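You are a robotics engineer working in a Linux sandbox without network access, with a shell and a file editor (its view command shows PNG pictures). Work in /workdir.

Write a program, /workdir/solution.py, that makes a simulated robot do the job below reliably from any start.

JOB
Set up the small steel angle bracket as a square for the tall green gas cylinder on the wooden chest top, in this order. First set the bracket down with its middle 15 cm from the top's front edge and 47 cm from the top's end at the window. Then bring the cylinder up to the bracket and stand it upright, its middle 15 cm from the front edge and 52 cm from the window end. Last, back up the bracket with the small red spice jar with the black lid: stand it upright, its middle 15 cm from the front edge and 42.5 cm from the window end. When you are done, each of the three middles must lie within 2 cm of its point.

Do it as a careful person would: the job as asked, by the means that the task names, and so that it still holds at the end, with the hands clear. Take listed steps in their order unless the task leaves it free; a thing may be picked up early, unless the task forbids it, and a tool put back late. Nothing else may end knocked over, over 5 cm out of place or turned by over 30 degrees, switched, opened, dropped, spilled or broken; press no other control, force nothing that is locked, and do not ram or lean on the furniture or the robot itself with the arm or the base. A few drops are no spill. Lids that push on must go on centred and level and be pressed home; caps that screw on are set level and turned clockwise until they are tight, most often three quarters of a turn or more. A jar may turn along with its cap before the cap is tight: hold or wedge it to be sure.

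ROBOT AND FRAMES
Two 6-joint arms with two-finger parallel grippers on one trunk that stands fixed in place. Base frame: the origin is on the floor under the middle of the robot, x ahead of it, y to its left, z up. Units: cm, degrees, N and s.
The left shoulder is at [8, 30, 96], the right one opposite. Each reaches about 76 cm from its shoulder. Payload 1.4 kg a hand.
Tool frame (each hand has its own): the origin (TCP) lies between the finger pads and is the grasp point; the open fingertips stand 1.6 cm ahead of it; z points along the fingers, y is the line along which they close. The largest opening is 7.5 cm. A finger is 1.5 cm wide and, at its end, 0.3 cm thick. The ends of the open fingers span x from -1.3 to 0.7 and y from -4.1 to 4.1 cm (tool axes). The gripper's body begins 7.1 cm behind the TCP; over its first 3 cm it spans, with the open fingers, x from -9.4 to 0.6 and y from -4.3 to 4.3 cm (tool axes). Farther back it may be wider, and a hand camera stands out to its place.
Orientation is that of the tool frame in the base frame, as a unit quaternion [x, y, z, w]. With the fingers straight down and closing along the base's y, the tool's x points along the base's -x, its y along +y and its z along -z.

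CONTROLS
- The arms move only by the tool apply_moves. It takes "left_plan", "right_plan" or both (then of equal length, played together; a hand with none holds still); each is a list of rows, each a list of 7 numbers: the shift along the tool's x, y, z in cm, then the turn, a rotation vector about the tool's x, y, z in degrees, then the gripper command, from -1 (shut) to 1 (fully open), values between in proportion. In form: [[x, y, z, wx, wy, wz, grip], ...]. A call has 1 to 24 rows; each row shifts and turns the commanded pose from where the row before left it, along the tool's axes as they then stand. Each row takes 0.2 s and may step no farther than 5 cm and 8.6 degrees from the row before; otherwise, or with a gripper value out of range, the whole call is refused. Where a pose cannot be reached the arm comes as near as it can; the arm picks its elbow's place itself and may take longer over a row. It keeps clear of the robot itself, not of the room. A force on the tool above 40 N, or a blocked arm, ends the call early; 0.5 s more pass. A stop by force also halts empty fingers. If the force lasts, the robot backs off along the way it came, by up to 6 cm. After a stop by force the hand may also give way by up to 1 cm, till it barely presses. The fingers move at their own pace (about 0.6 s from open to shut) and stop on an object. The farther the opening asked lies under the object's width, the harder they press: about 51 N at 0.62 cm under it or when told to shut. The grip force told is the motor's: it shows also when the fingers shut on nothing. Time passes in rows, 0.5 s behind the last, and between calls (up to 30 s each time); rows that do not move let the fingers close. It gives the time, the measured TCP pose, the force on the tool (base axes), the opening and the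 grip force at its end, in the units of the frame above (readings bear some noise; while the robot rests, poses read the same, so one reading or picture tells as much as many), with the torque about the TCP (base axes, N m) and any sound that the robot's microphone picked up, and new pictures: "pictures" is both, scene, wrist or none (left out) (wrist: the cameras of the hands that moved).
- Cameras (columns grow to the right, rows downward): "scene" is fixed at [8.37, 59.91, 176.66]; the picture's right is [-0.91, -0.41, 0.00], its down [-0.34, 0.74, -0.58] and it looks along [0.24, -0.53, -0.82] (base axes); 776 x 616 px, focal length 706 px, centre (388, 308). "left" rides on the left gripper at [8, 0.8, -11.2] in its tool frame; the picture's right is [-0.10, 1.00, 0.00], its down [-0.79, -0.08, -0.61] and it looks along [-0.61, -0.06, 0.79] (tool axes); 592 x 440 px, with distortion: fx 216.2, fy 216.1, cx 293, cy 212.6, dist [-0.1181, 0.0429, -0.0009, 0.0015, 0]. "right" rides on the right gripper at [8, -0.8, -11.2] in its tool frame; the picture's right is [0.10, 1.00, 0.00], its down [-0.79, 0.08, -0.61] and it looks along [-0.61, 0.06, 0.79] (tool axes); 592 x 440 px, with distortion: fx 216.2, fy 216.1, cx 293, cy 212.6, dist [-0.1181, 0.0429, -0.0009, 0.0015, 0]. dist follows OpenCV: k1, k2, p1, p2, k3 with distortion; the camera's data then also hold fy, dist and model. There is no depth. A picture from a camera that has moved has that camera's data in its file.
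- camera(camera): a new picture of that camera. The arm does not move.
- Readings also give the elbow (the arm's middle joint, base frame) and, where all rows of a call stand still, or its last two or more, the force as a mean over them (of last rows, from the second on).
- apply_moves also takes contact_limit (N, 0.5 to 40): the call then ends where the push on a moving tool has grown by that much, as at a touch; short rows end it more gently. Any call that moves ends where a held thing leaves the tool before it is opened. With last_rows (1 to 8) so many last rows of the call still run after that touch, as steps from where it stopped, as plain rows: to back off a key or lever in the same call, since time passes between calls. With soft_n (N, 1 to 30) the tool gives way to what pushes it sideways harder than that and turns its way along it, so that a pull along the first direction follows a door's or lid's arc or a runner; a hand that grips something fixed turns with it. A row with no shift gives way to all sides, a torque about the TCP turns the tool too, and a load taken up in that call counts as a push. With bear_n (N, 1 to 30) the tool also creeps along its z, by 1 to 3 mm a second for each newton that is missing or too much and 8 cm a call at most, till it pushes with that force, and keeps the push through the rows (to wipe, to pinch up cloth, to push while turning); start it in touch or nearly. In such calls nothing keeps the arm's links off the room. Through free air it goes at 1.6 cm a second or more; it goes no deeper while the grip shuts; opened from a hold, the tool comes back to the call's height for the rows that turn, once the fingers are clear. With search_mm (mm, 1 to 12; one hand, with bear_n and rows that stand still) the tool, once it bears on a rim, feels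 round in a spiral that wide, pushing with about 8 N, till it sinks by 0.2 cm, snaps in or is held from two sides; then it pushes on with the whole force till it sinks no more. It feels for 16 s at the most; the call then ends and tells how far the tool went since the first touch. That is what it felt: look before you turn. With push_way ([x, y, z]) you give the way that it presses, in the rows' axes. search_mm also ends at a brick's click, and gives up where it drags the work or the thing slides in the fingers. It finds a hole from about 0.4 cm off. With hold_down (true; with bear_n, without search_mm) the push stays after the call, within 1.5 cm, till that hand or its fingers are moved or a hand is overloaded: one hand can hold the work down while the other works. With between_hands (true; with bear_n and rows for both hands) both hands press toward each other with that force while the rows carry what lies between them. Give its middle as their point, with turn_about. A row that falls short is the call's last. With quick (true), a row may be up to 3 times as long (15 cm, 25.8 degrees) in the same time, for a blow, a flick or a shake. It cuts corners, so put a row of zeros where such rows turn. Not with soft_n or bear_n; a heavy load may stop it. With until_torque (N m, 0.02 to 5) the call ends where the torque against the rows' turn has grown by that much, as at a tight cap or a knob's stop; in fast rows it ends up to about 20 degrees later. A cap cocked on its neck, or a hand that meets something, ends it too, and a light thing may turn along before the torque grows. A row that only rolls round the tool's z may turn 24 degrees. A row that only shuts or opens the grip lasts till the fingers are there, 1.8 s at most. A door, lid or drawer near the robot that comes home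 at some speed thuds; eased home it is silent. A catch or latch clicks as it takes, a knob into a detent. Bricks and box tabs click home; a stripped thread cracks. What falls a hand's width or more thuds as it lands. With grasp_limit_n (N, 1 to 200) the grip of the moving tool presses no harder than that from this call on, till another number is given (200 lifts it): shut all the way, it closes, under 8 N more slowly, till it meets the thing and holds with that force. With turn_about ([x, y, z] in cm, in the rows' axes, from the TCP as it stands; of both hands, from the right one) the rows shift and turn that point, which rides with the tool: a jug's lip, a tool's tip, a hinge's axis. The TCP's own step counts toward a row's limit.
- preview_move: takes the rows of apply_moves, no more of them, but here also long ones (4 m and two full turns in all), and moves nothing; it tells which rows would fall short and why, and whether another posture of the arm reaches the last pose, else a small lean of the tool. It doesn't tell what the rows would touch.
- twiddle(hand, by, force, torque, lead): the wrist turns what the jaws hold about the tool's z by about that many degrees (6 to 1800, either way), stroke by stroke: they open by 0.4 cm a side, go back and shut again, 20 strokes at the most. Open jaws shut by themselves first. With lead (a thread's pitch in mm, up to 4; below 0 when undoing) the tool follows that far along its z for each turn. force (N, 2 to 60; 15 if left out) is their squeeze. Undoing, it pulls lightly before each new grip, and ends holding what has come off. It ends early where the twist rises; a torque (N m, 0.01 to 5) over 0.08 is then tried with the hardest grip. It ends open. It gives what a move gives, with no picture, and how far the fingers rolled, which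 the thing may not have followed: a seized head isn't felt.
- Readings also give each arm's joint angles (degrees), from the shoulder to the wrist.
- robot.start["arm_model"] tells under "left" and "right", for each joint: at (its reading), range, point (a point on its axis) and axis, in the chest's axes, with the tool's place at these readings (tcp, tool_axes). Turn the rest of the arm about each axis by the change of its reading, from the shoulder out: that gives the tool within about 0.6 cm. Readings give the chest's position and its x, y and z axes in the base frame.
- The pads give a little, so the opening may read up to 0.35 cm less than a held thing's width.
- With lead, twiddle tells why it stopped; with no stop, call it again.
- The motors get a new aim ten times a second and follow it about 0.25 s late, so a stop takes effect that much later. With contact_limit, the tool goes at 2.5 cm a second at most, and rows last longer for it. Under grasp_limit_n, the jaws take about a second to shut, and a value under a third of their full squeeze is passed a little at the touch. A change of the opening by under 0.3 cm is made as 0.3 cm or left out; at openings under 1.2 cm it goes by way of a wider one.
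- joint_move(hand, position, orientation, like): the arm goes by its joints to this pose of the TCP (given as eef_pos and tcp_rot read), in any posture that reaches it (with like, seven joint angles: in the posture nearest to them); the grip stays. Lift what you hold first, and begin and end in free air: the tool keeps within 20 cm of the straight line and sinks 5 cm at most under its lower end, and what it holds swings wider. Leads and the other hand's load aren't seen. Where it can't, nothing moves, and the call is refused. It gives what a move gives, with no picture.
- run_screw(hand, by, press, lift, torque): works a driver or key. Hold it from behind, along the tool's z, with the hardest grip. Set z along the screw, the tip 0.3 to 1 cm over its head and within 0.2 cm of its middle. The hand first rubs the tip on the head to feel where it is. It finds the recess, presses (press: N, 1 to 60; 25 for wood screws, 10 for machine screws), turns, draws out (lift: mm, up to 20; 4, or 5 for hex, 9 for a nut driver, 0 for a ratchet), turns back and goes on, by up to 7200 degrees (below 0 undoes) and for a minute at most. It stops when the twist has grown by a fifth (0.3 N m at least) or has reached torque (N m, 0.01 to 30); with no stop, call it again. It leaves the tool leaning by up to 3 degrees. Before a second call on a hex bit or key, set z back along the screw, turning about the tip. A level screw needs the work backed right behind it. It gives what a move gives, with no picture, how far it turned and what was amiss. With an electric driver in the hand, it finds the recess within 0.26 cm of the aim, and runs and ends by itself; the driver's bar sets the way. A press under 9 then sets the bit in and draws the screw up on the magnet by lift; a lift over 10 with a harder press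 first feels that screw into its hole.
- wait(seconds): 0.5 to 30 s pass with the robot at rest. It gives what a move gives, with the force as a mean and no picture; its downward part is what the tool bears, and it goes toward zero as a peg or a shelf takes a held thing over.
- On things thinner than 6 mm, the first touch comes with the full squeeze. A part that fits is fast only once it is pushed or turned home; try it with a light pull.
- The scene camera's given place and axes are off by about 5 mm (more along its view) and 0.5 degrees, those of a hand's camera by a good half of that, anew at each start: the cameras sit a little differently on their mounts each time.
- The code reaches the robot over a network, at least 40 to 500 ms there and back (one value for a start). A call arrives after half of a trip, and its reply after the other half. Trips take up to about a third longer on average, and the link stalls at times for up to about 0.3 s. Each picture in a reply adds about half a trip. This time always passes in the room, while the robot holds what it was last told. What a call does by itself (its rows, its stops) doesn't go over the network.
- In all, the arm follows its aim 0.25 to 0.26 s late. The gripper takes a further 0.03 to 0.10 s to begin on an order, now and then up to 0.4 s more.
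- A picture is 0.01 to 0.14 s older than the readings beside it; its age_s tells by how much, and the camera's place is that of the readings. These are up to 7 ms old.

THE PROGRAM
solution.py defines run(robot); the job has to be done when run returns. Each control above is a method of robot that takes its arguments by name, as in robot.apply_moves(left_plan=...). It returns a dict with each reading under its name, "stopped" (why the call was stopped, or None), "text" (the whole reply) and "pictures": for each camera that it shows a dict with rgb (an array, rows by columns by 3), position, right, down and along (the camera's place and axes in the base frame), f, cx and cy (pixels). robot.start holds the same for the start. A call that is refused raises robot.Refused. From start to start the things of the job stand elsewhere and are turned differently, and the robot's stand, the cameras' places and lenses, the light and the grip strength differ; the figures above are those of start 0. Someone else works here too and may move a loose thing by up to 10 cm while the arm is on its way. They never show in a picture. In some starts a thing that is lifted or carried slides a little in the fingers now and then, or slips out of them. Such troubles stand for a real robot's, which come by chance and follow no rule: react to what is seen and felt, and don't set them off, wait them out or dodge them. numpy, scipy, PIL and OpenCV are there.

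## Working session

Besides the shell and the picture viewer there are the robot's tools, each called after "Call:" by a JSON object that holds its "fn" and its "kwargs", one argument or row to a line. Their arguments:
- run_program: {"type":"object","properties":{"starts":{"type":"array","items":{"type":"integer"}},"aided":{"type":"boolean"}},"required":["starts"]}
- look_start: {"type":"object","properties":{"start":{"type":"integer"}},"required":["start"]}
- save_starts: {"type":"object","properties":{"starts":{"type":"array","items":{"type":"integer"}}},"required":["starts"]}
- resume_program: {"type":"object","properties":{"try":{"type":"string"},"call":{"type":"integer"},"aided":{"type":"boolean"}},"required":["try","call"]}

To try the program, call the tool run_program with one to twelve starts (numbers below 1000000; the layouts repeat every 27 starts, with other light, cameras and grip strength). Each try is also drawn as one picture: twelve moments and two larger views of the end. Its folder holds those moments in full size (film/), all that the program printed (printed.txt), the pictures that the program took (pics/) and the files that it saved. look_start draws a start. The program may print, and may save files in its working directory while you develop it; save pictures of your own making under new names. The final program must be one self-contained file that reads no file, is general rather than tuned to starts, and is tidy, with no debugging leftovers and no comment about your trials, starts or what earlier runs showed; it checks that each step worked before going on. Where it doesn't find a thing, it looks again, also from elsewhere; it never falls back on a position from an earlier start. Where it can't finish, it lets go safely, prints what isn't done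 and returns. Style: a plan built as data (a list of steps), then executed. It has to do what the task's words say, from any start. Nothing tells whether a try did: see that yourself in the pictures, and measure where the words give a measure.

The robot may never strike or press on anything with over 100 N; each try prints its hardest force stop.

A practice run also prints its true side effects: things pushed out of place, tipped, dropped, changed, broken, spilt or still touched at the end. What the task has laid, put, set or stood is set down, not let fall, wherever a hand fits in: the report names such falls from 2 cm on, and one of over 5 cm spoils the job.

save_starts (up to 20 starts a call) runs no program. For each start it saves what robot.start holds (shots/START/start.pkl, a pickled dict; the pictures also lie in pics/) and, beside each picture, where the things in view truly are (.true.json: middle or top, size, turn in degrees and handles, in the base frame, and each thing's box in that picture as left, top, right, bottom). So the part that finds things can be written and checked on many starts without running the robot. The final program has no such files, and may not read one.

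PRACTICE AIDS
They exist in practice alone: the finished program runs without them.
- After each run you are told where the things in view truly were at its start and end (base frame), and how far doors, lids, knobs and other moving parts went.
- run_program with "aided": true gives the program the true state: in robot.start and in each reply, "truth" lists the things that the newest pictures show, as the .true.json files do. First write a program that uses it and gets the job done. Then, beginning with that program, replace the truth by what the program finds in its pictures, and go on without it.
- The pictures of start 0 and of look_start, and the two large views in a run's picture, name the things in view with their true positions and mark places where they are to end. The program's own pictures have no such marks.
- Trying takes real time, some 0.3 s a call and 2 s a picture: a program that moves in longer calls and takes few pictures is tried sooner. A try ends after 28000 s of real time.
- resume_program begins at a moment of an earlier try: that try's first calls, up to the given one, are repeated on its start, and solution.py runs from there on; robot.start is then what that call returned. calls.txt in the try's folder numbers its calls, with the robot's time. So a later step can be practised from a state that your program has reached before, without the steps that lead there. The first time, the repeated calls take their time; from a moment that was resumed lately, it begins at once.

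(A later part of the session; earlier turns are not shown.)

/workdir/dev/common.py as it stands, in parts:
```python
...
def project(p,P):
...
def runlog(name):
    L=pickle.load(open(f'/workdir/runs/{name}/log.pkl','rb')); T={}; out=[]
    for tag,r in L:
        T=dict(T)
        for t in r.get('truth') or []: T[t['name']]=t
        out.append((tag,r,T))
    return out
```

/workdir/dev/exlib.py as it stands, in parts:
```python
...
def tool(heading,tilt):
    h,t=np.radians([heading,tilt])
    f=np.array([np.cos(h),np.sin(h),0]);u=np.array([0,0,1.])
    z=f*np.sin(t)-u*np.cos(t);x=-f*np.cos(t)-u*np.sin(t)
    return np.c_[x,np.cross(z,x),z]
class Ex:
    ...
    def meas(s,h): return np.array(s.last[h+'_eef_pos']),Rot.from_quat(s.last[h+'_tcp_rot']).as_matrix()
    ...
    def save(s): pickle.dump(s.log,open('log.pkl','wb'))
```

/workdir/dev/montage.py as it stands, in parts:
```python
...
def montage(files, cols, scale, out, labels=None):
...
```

View /tmp/m1.png

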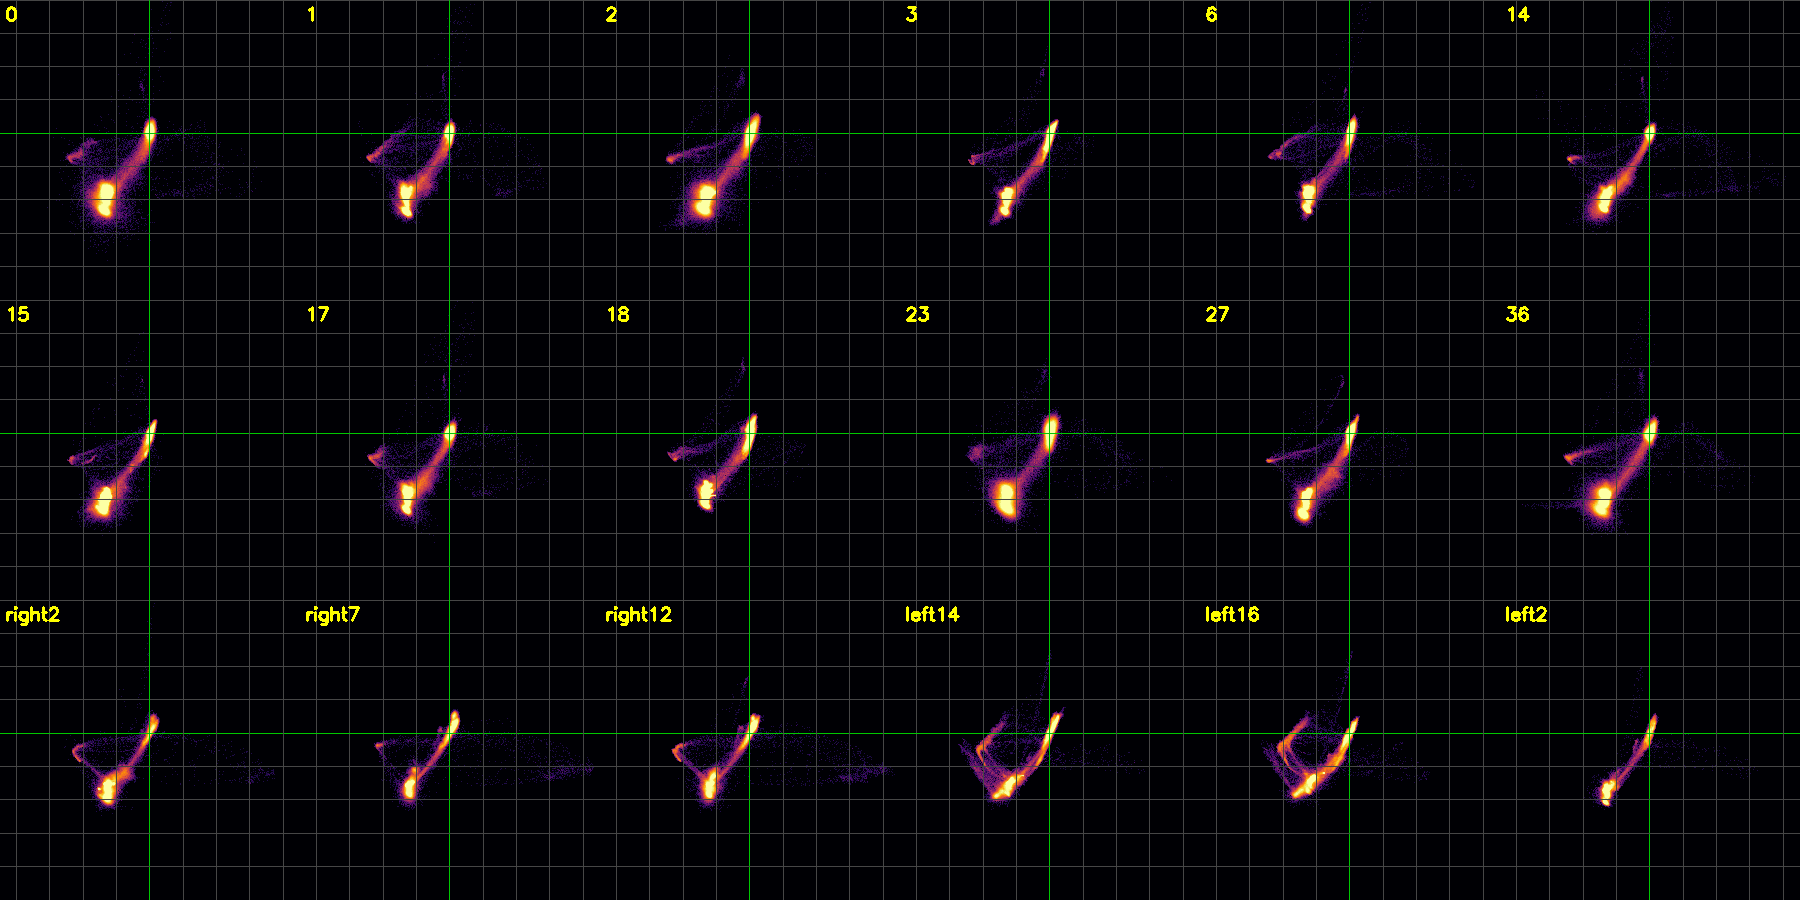

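```bash
cd /workdir/dev; cat > fit0.py <<'E'
"""prototype: fit camera pose + shape parameters to edges"""
from common import *
from scipy.spatial.transform import Rotation as Rot
from scipy.optimize import least_squares
np.set_printoptions(precision=2,suppress=True,linewidth=200)
def ramp(x,a,b): return np.clip((x-a)/(b-a),0,1).astype(np.float32)
class View:
    def __init__(s,p):
        s.p=p; s.o=np.array(p['position'],float); s.R=Rot.from_matrix(np.c_[p['right'],p['down'],p['along']]).as_matrix()
        s.rgb=cv2.GaussianBlur(p['rgb'].astype(np.float32),(0,0),0.6)
        L=np.log(s.rgb+6); a=L[...,0]-L[...,1]; b=L[...,2]-L[...,1]
        w=(a-b>0.35)&(a>0.05)&(b<-0.15)
        a=a-np.median(a[w]); b=b-np.median(b[w]); s.a,s.b=a,b
        g=-(a+0.62*b)
        s.maps=dict(wood=ramp(a-b,-0.5,-0.2)*ramp(np.abs(g),0.25,0.15), green=ramp(g,0.1,0.22)*ramp(a,-0.12,-0.2), red=ramp(-g,0.15,0.35),
            dark=ramp(L[...,1]-np.median(L[...,1][w]),-0.15,-0.45)*ramp(a-b,-0.2,-0.4)*ramp(np.abs(g),0.25,0.15), brass=ramp(b,-0.08,-0.2)*ramp(g,0.08,0.15))
    def proj(s,P,o=None,R=None):
        o=s.o if o is None else o; R=s.R if R is None else R
        return project(dict(s.p,position=o,right=R[:,0],down=R[:,1],along=R[:,2]),P)
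def samp(im,uv):
    uv=uv.astype(np.float32); return cv2.remap(im,uv[...,0],uv[...,1],cv2.INTER_LINEAR,borderMode=cv2.BORDER_REPLICATE)
def search(v,cls,uv,n,reach,w=3):
    t=np.arange(-reach-w,reach+w+1.)
    pr=samp(v.maps[cls],uv[:,None]+t[None,:,None]*n[:,None])
    k=np.r_[np.ones(w),0,-np.ones(w)]/w
    sc=np.stack([pr[:,i:i+2*w+1]@k for i in range(2*reach+1)],1)
    off=np.arange(-reach,reach+1.)
    i=np.argmax(sc-0.1*np.abs(off)/reach,1); q=sc[np.arange(len(i)),i]; o=off[i]
    t=np.arange(-2.5,2.51,0.5)
    c=samp(v.rgb,uv[:,None]+(o[:,None]+t)[...,None]*n[:,None])
    gr=np.sum((c[:,2:]-c[:,:-2])**2,-1); gr=np.maximum(gr-0.4*gr.max(1,keepdims=True),1e-6)
    o=o+(gr@t[1:-1])/gr.sum(1)
    return o,q
def hull_idx(v,P,o,R):
    Q=(P-o)@R
    if Q[:,2].min()<1: return None
    xy=(Q[:,:2]/Q[:,2:]*v.p['f']).astype(np.float32)
    h=cv2.convexHull(xy,returnPoints=False)[:,0]
    a,b=h,np.roll(h,-1); d=np.linalg.norm(xy[b]-xy[a],axis=1); cum=np.r_[0,np.cumsum(d)]
    s=np.linspace(0,cum[-1],int(np.clip(cum[-1]/4,16,80)),endpoint=False); k=np.searchsorted(cum,s,'right')-1
    return a[k],b[k],(s-cum[k])/d[k]
def rev(c,prof,n=48):
    a=np.linspace(0,2*np.pi,n,endpoint=False)
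    return np.concatenate([np.c_[c[0]+r*np.cos(a),c[1]+r*np.sin(a),np.full(n,c[2]+z)] for z,r in prof])
DEF=dict(front=17,back=20,right=51,left=51,thick=2,cr=2.9,cr0=2.7,cz0=0.3,cz1=14.5,cr2=1.1,cz2=17.5,lr=1.95,lz0=6.5,lz1=7.5,rr=1.9,rz0=0.4,rz1=3.0,vr=0.9,vz=19.4)
def solids(T,D):
    S={}
    if 'soda gas cylinder' in T:
        c=np.array(T['soda gas cylinder']['centre'])-[0,0,9.7]
        S['green']=rev(c,[(0,D['cr0']),(D['cz0'],D['cr']),(D['cz1'],D['cr']),(D['cz2'],D['cr2'])])
        S['brass']=rev(c,[(D['cz2'],D['vr']),(D['vz'],D['vr'])])
    if 'paprika jar' in T:
        c=np.array(T['paprika jar']['centre']); c[2]=88.5
        S['dark']=rev(c,[(D['lz0'],D['lr']),(D['lz1'],D['lr'])]); S['red']=rev(c,[(D['rz0'],D['rr']),(D['rz1'],D['rr'])])
    return S
def toppts(T,D,o):
    cx,cy,z=T['canning chest top']['top']; x0,x1,y0,y1=cx-D['front'],cx+D['back'],cy-D['right'],cy+D['left']
    P=[];Tn=[]
    for a,b,low,n in (((x0,y1),(x0,y0),o[0]<cx-17,70),((x0,y0),(x1,y0),o[1]<cy-51,25),((x1,y0),(x1,y1),False,70),((x1,y1),(x0,y1),o[1]>cy+51,25)):
        s=np.linspace(0.03,0.97,n)[:,None]; q=np.array(a)*(1-s)+np.array(b)*s
        P.append(np.c_[q,np.full(n,z-D['thick']*low)]); d=np.array(b,float)-a; d/=np.linalg.norm(d); Tn.append(np.tile([*d,0],(n,1)))
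    return np.concatenate(P),np.concatenate(Tn)
def measure(v,T,D,o,R,reach,classes):
    M=[]; H,W=v.rgb.shape[:2]
    def add(cls,key,P,P2,inner):
        Q=(P-o)@R; ok=Q[:,2]>0.5*np.linalg.norm(Q,axis=1)
        uv=v.proj(P,o,R); t=v.proj(P2,o,R)-uv; t/=np.linalg.norm(t,axis=1)[:,None]+1e-9
        n=np.c_[t[:,1],-t[:,0]]; n*=np.sign(np.sum(n*(uv-v.proj(inner,o,R)),1))[:,None]
        ok&=(uv[:,0]>3)&(uv[:,0]<W-4)&(uv[:,1]>3)&(uv[:,1]<H-4)
        uv[~ok]=0
        off,q=search(v,cls,uv,n,reach); ok&=q>0.4
        M.append((cls,key,ok,uv+off[:,None]*n,n))
    P,Tn=toppts(T,D,o); inner=P+np.c_[-Tn[:,1],Tn[:,0],Tn[:,2]]*0.5; inner[:,2]=88.5
    add('wood',None,P,P+0.1*Tn,inner)
    for cls,S in solids(T,D).items():
        if cls not in classes: continue
        h=hull_idx(v,S,o,R)
        if h is None: continue
        a,b,s=h; P=S[a]*(1-s[:,None])+S[b]*s[:,None]
        add(cls,h,P,P+0.01*(S[b]-S[a]),np.tile(S.mean(0),(len(P),1)))
    return M
def resid(v,T,D,o,R,M,o0):
    S=solids(T,D); out=[]
    for cls,h,ok,uv,n in M:
        if h is None: P=toppts(T,D,o0)[0]
        else: a,b,s=h; P=S[cls][a]*(1-s[:,None])+S[cls][b]*s[:,None]
        out.append(np.sum((v.proj(P[ok],o,R)-uv[ok])*n[ok],1))
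    return np.concatenate(out)
def fitpose(v,T,D,sig=(2,5),reaches=(40,25,12,6,4,3),classes=('green','dark','red','brass'),x=None):
    x=np.zeros(6) if x is None else x
    pose=lambda x:(v.o+x[:3],Rot.from_rotvec(np.radians(x[3:])).as_matrix()@v.R)
    for reach in reaches:
        o,R=pose(x); M=measure(v,T,D,o,R,reach,classes if reach<30 else ('green',))
        sc=max(0.7,reach/6)
        def f(x):
            r=resid(v,T,D,*pose(x),M,o)/sc
            return np.r_[np.sign(r)*np.sqrt(np.log1p(r*r))*0.5,x[:3]/sig[0],x[3:]/sig[1]]
        sol=least_squares(f,x,max_nfev=15); x=sol.x
    return x,pose(x),M,np.sqrt(np.diag(np.linalg.inv(sol.jac.T@sol.jac)))
def draw(v,T,D,o,R,M,k=1):
    im=cv2.resize(v.p['rgb'][...,::-1],None,fx=k,fy=k,interpolation=2).copy(); S=solids(T,D)
    for cls,h,ok,uv,n in M:
        if h is None: P=toppts(T,D,o)[0]
        else: a,b,s=h; P=S[cls][a]*(1-s[:,None])+S[cls][b]*s[:,None]
        for q,m in zip(v.proj(P[ok],o,R),uv[ok]):
            cv2.circle(im,tuple(np.round(((m+.5)*k-.5)).astype(int)),1,(0,0,255),-1); cv2.circle(im,tuple(np.round(((q+.5)*k-.5)).astype(int)),1,(0,255,255),-1)
    return im
if __name__=='__main__':
    from montage import montage
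    L=runlog('003_start3'); ims=[];lab=[]
    for i,(tag,r,T) in enumerate(L):
        for c,p in r.get('pictures',{}).items():
            if c=='scene' and i>1: continue
            v=View(p); x,(o,R),M,sd=fitpose(v,T,DEF)
            s=''
            if c!='scene':
                tcp=np.array(r[c+'_eef_pos']); s=f'tcp err {o+R@v.R.T@(tcp-v.o)-tcp}'
            print(i,tag,c,x,'sd',sd,s)
            if (i,c) in ((2,'right'),(2,'left'),(5,'right'),(7,'right'),(8,'right'),(12,'right'),(14,'left'),(15,'left'),(16,'left')): ims.append(draw(v,T,DEF,o,R,M)); lab.append(tag)
    montage(ims,3,1,'/tmp/m1.png',lab)
E
python3 fit0.py
```

```text
0 start scene [-0.12  0.27 -0.34  0.36  0.27 -0.02] sd [0.32 0.22 0.06 0.1  0.16 0.04] 
0 start right [ 0.34 -0.35  1.01  0.43  1.71  2.53] sd [0.05 0.12 0.07 0.07 0.11 0.12] tcp err [-0.04  0.08  0.78]
0 start left [ 1.1  -0.13  0.69  1.93  3.88 -0.3 ] sd [0.05 0.13 0.09 0.08 0.13 0.17] tcp err [0.33 0.21 0.15]
1 up scene [-0.12  0.26 -0.34  0.36  0.27 -0.02] sd [0.31 0.22 0.06 0.1  0.15 0.04] 
1 up right [ 0.3  -0.42  0.97  0.47  1.58  2.54] sd [0.11 0.15 0.14 0.1  0.21 0.13] tcp err [-0.05  0.01  0.77]
1 up left [ 0.99 -0.18  0.35  2.09  3.43 -0.26] sd [0.1  0.12 0.12 0.12 0.18 0.16] tcp err [ 0.3   0.2  -0.13]
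2 park right [ 0.01 -0.37  0.84 -0.48  1.86  2.64] sd [0.11 0.18 0.17 0.09 0.18 0.16] tcp err [-0.29  0.08  0.47]
2 park left [ 0.84 -0.07  0.44  0.09  4.4  -0.13] sd [0.15 0.25 0.21 0.12 0.18 0.2 ] tcp err [ 0.21 -0.08 -0.4 ]
5 br0_10 right [ 0.2  -0.88  0.68 -0.6   1.47  2.45] sd [0.07 0.07 0.11 0.07 0.18 0.06] tcp err [-0.23 -0.64  0.44]
6 br20_10 right [ 0.05 -0.73  0.54 -1.56  1.48  2.39] sd [0.05 0.08 0.14 0.07 0.19 0.07] tcp err [-0.33 -0.48  0.13]
7 br35_10 right [-0.03 -0.69  0.44 -2.13  1.5   2.31] sd [0.06 0.09 0.14 0.07 0.18 0.09] tcp err [-0.35 -0.35 -0.07]
8 br35_5 right [ 0.04 -0.77  0.35 -2.14  1.37  2.2 ] sd [0.07 0.09 0.14 0.08 0.18 0.1 ] tcp err [-0.25 -0.45 -0.14]
10 jar20_10 right [-0.16 -0.63  0.57 -0.97  1.63  2.52] sd [0.05 0.08 0.09 0.07 0.14 0.07] tcp err [-0.48 -0.24  0.2 ]
11 jar35_10 right [-0.19 -0.59  0.38 -1.55  1.71  2.3 ] sd [0.05 0.09 0.09 0.07 0.14 0.09] tcp err [-0.43 -0.18 -0.09]
12 jar35_6 right [-0.19 -0.76  0.23 -1.51  1.5   2.19] sd [0.04 0.08 0.09 0.06 0.14 0.09] tcp err [-0.41 -0.37 -0.19]
14 cyl60_12 left [ 0.54  0.29 -0.57  2.37  3.78  1.4 ] sd [0.06 0.05 0.11 0.07 0.14 0.11] tcp err [ 0.75  0.55 -1.63]
15 cyl75_12 left [ 0.65  0.09 -0.74  1.92  4.18  1.32] sd [0.1  0.07 0.1  0.07 0.13 0.2 ] tcp err [ 1.09  0.22 -1.79]
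16 cyl75_7 left [ 0.31  0.29 -0.89  2.01  3.78  1.65] sd [0.09 0.05 0.06 0.06 0.11 0.16] tcp err [ 0.77  0.47 -1.87]
```

View /tmp/m1.png

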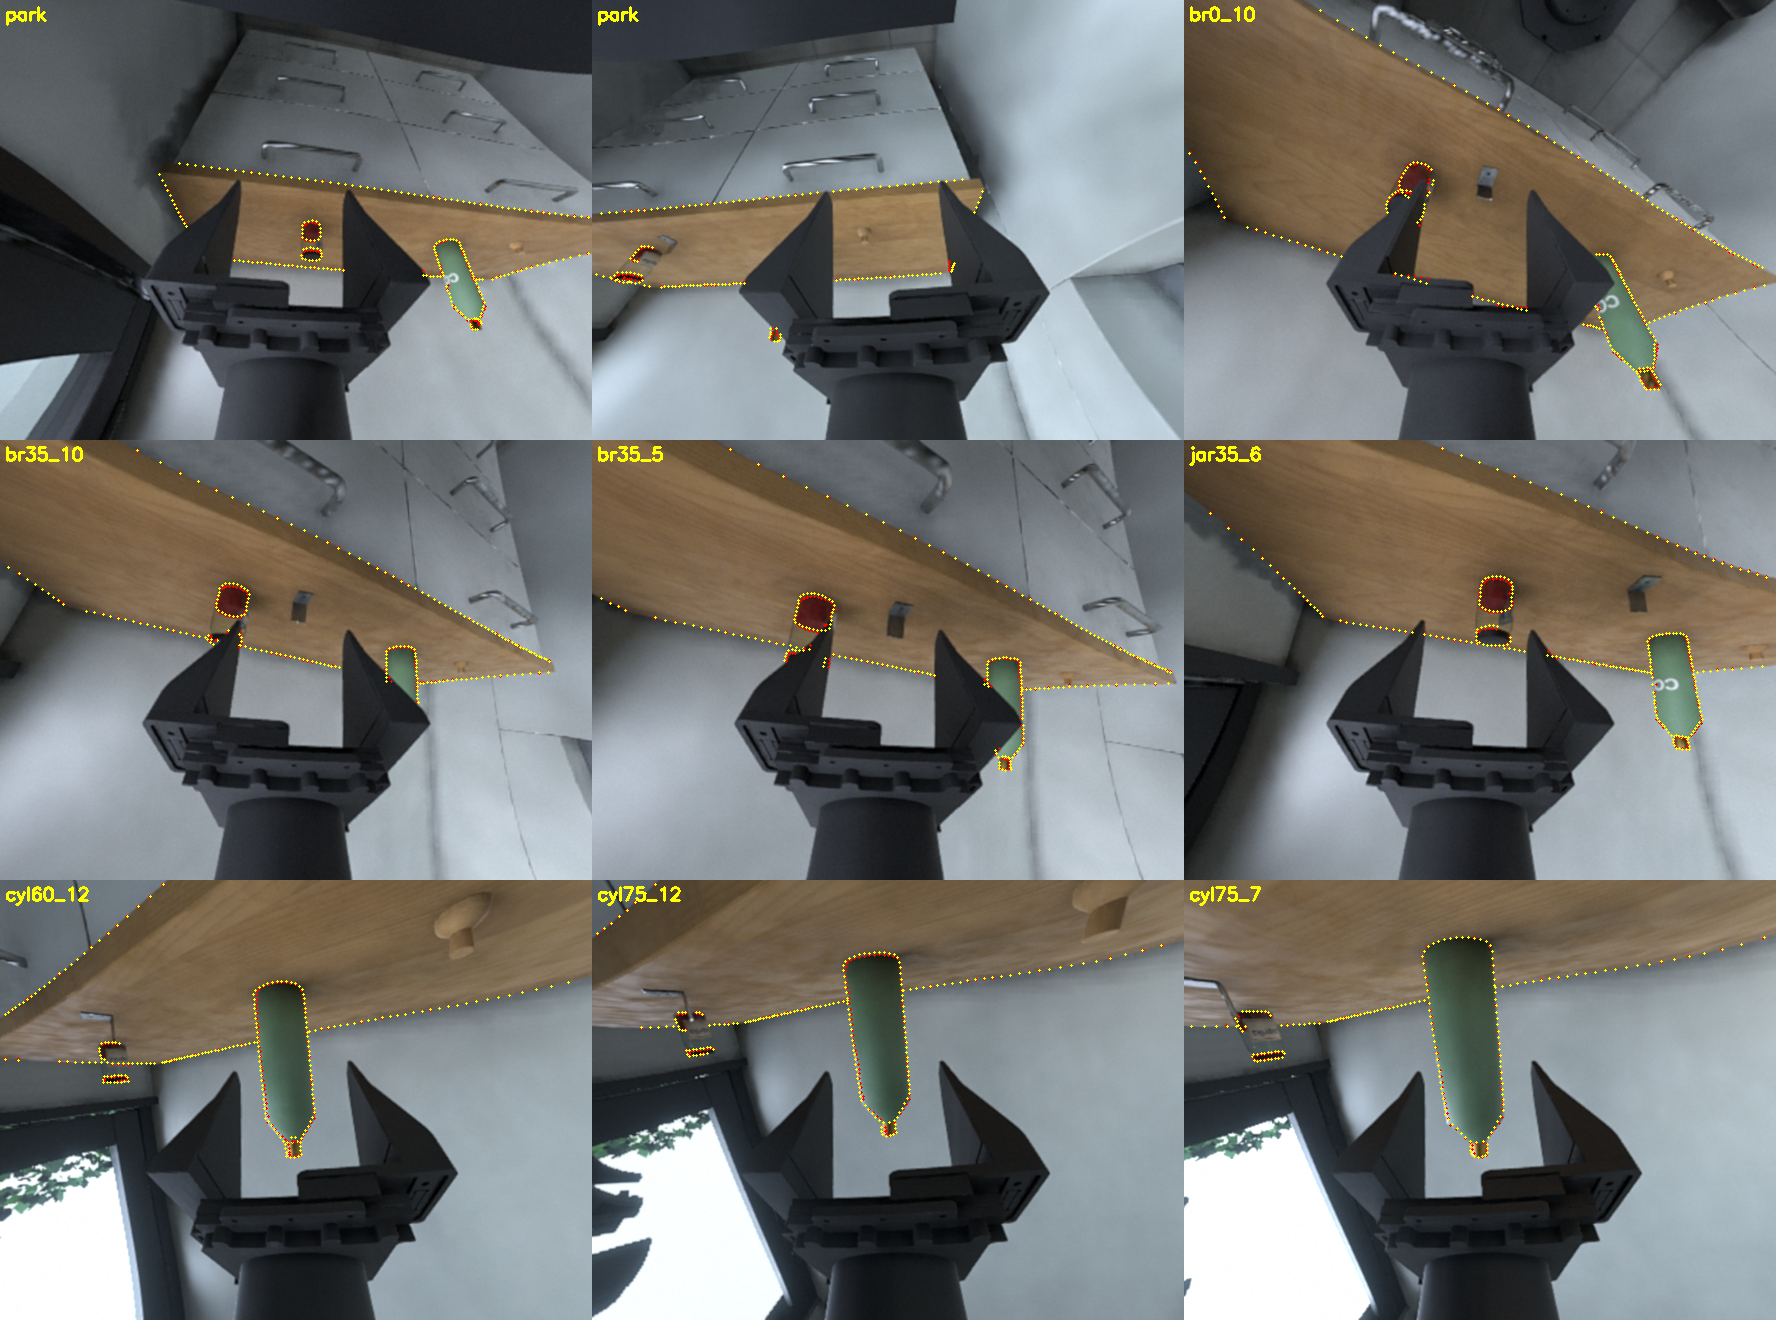

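```bash
cd /workdir/dev; cat > ex2.py <<'E'

def run(robot):
    e=Ex(robot)
    T=e.T; top=np.array(T['canning chest top']['top'])
    def get(n): return np.array(e.T[n]['centre'])
    def fwd(h): return np.array([np.cos(np.radians(h)),np.sin(np.radians(h)),0])
    def go(tag,**kw):
        for h in ('left','right'):
            if h in kw: e.cmd[h]=e.meas(h)
        e.go(tag,**kw)
    L,R=e.cmd['left'],e.cmd['right']
    go('up',left=(L[0]+[-4,0,9],tool(0,8)),right=(R[0]+[-4,0,9],tool(0,8)))
    go('park',left=([20,30,100],tool(0,30)),right=([20,-30,100],tool(0,30)),pictures='both')
    go('half',left=e.cmd['left'],right=e.cmd['right'],grip=0.,hold=4,pictures='wrist')
    go('shut',left=e.cmd['left'],right=e.cmd['right'],grip=-1.,hold=4,pictures='wrist')
    b=get('angle bracket')
    for hd,tilt,back in ((25,35,12),(-10,35,9),(50,30,9)):
        Rr=tool(hd,tilt); b=get('angle bracket')
        go(f'br{hd}_{tilt}_{back}',right=(b+[0,0,2]-back*Rr[:,2],Rr),grip=1.,pictures='both')
    g=top+[-2,-4,0]
    Rr=tool(25,40)
    go('goal',right=(g+[-2,-2,12],Rr),pictures='both')
    j=get('paprika jar')
    Rr=tool(15,50)
    go('off',right=(j+[-12,-2,14],Rr))
    go('jar',right=(j+[0,0,2]-8*Rr[:,2],Rr),pictures='both')
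    go('park',right=([20,-30,100],tool(0,30)))
    c=get('soda gas cylinder')
    for hd,tilt,back in ((-20,60,12),(-25,65,8)):
        Rr=tool(hd,tilt); c=get('soda gas cylinder')
        go(f'cyl{tilt}_{back}',left=(np.r_[c[:2],top[2]+13]-back*fwd(hd),Rr),pictures='both')
    go('park2',left=([22,30,99],tool(0,50)),right=([22,-30,99],tool(0,50)),pictures='both')
    e.save()
E
cat exlib.py ex2.py > ../solution.py
```

```text
(no output)
```

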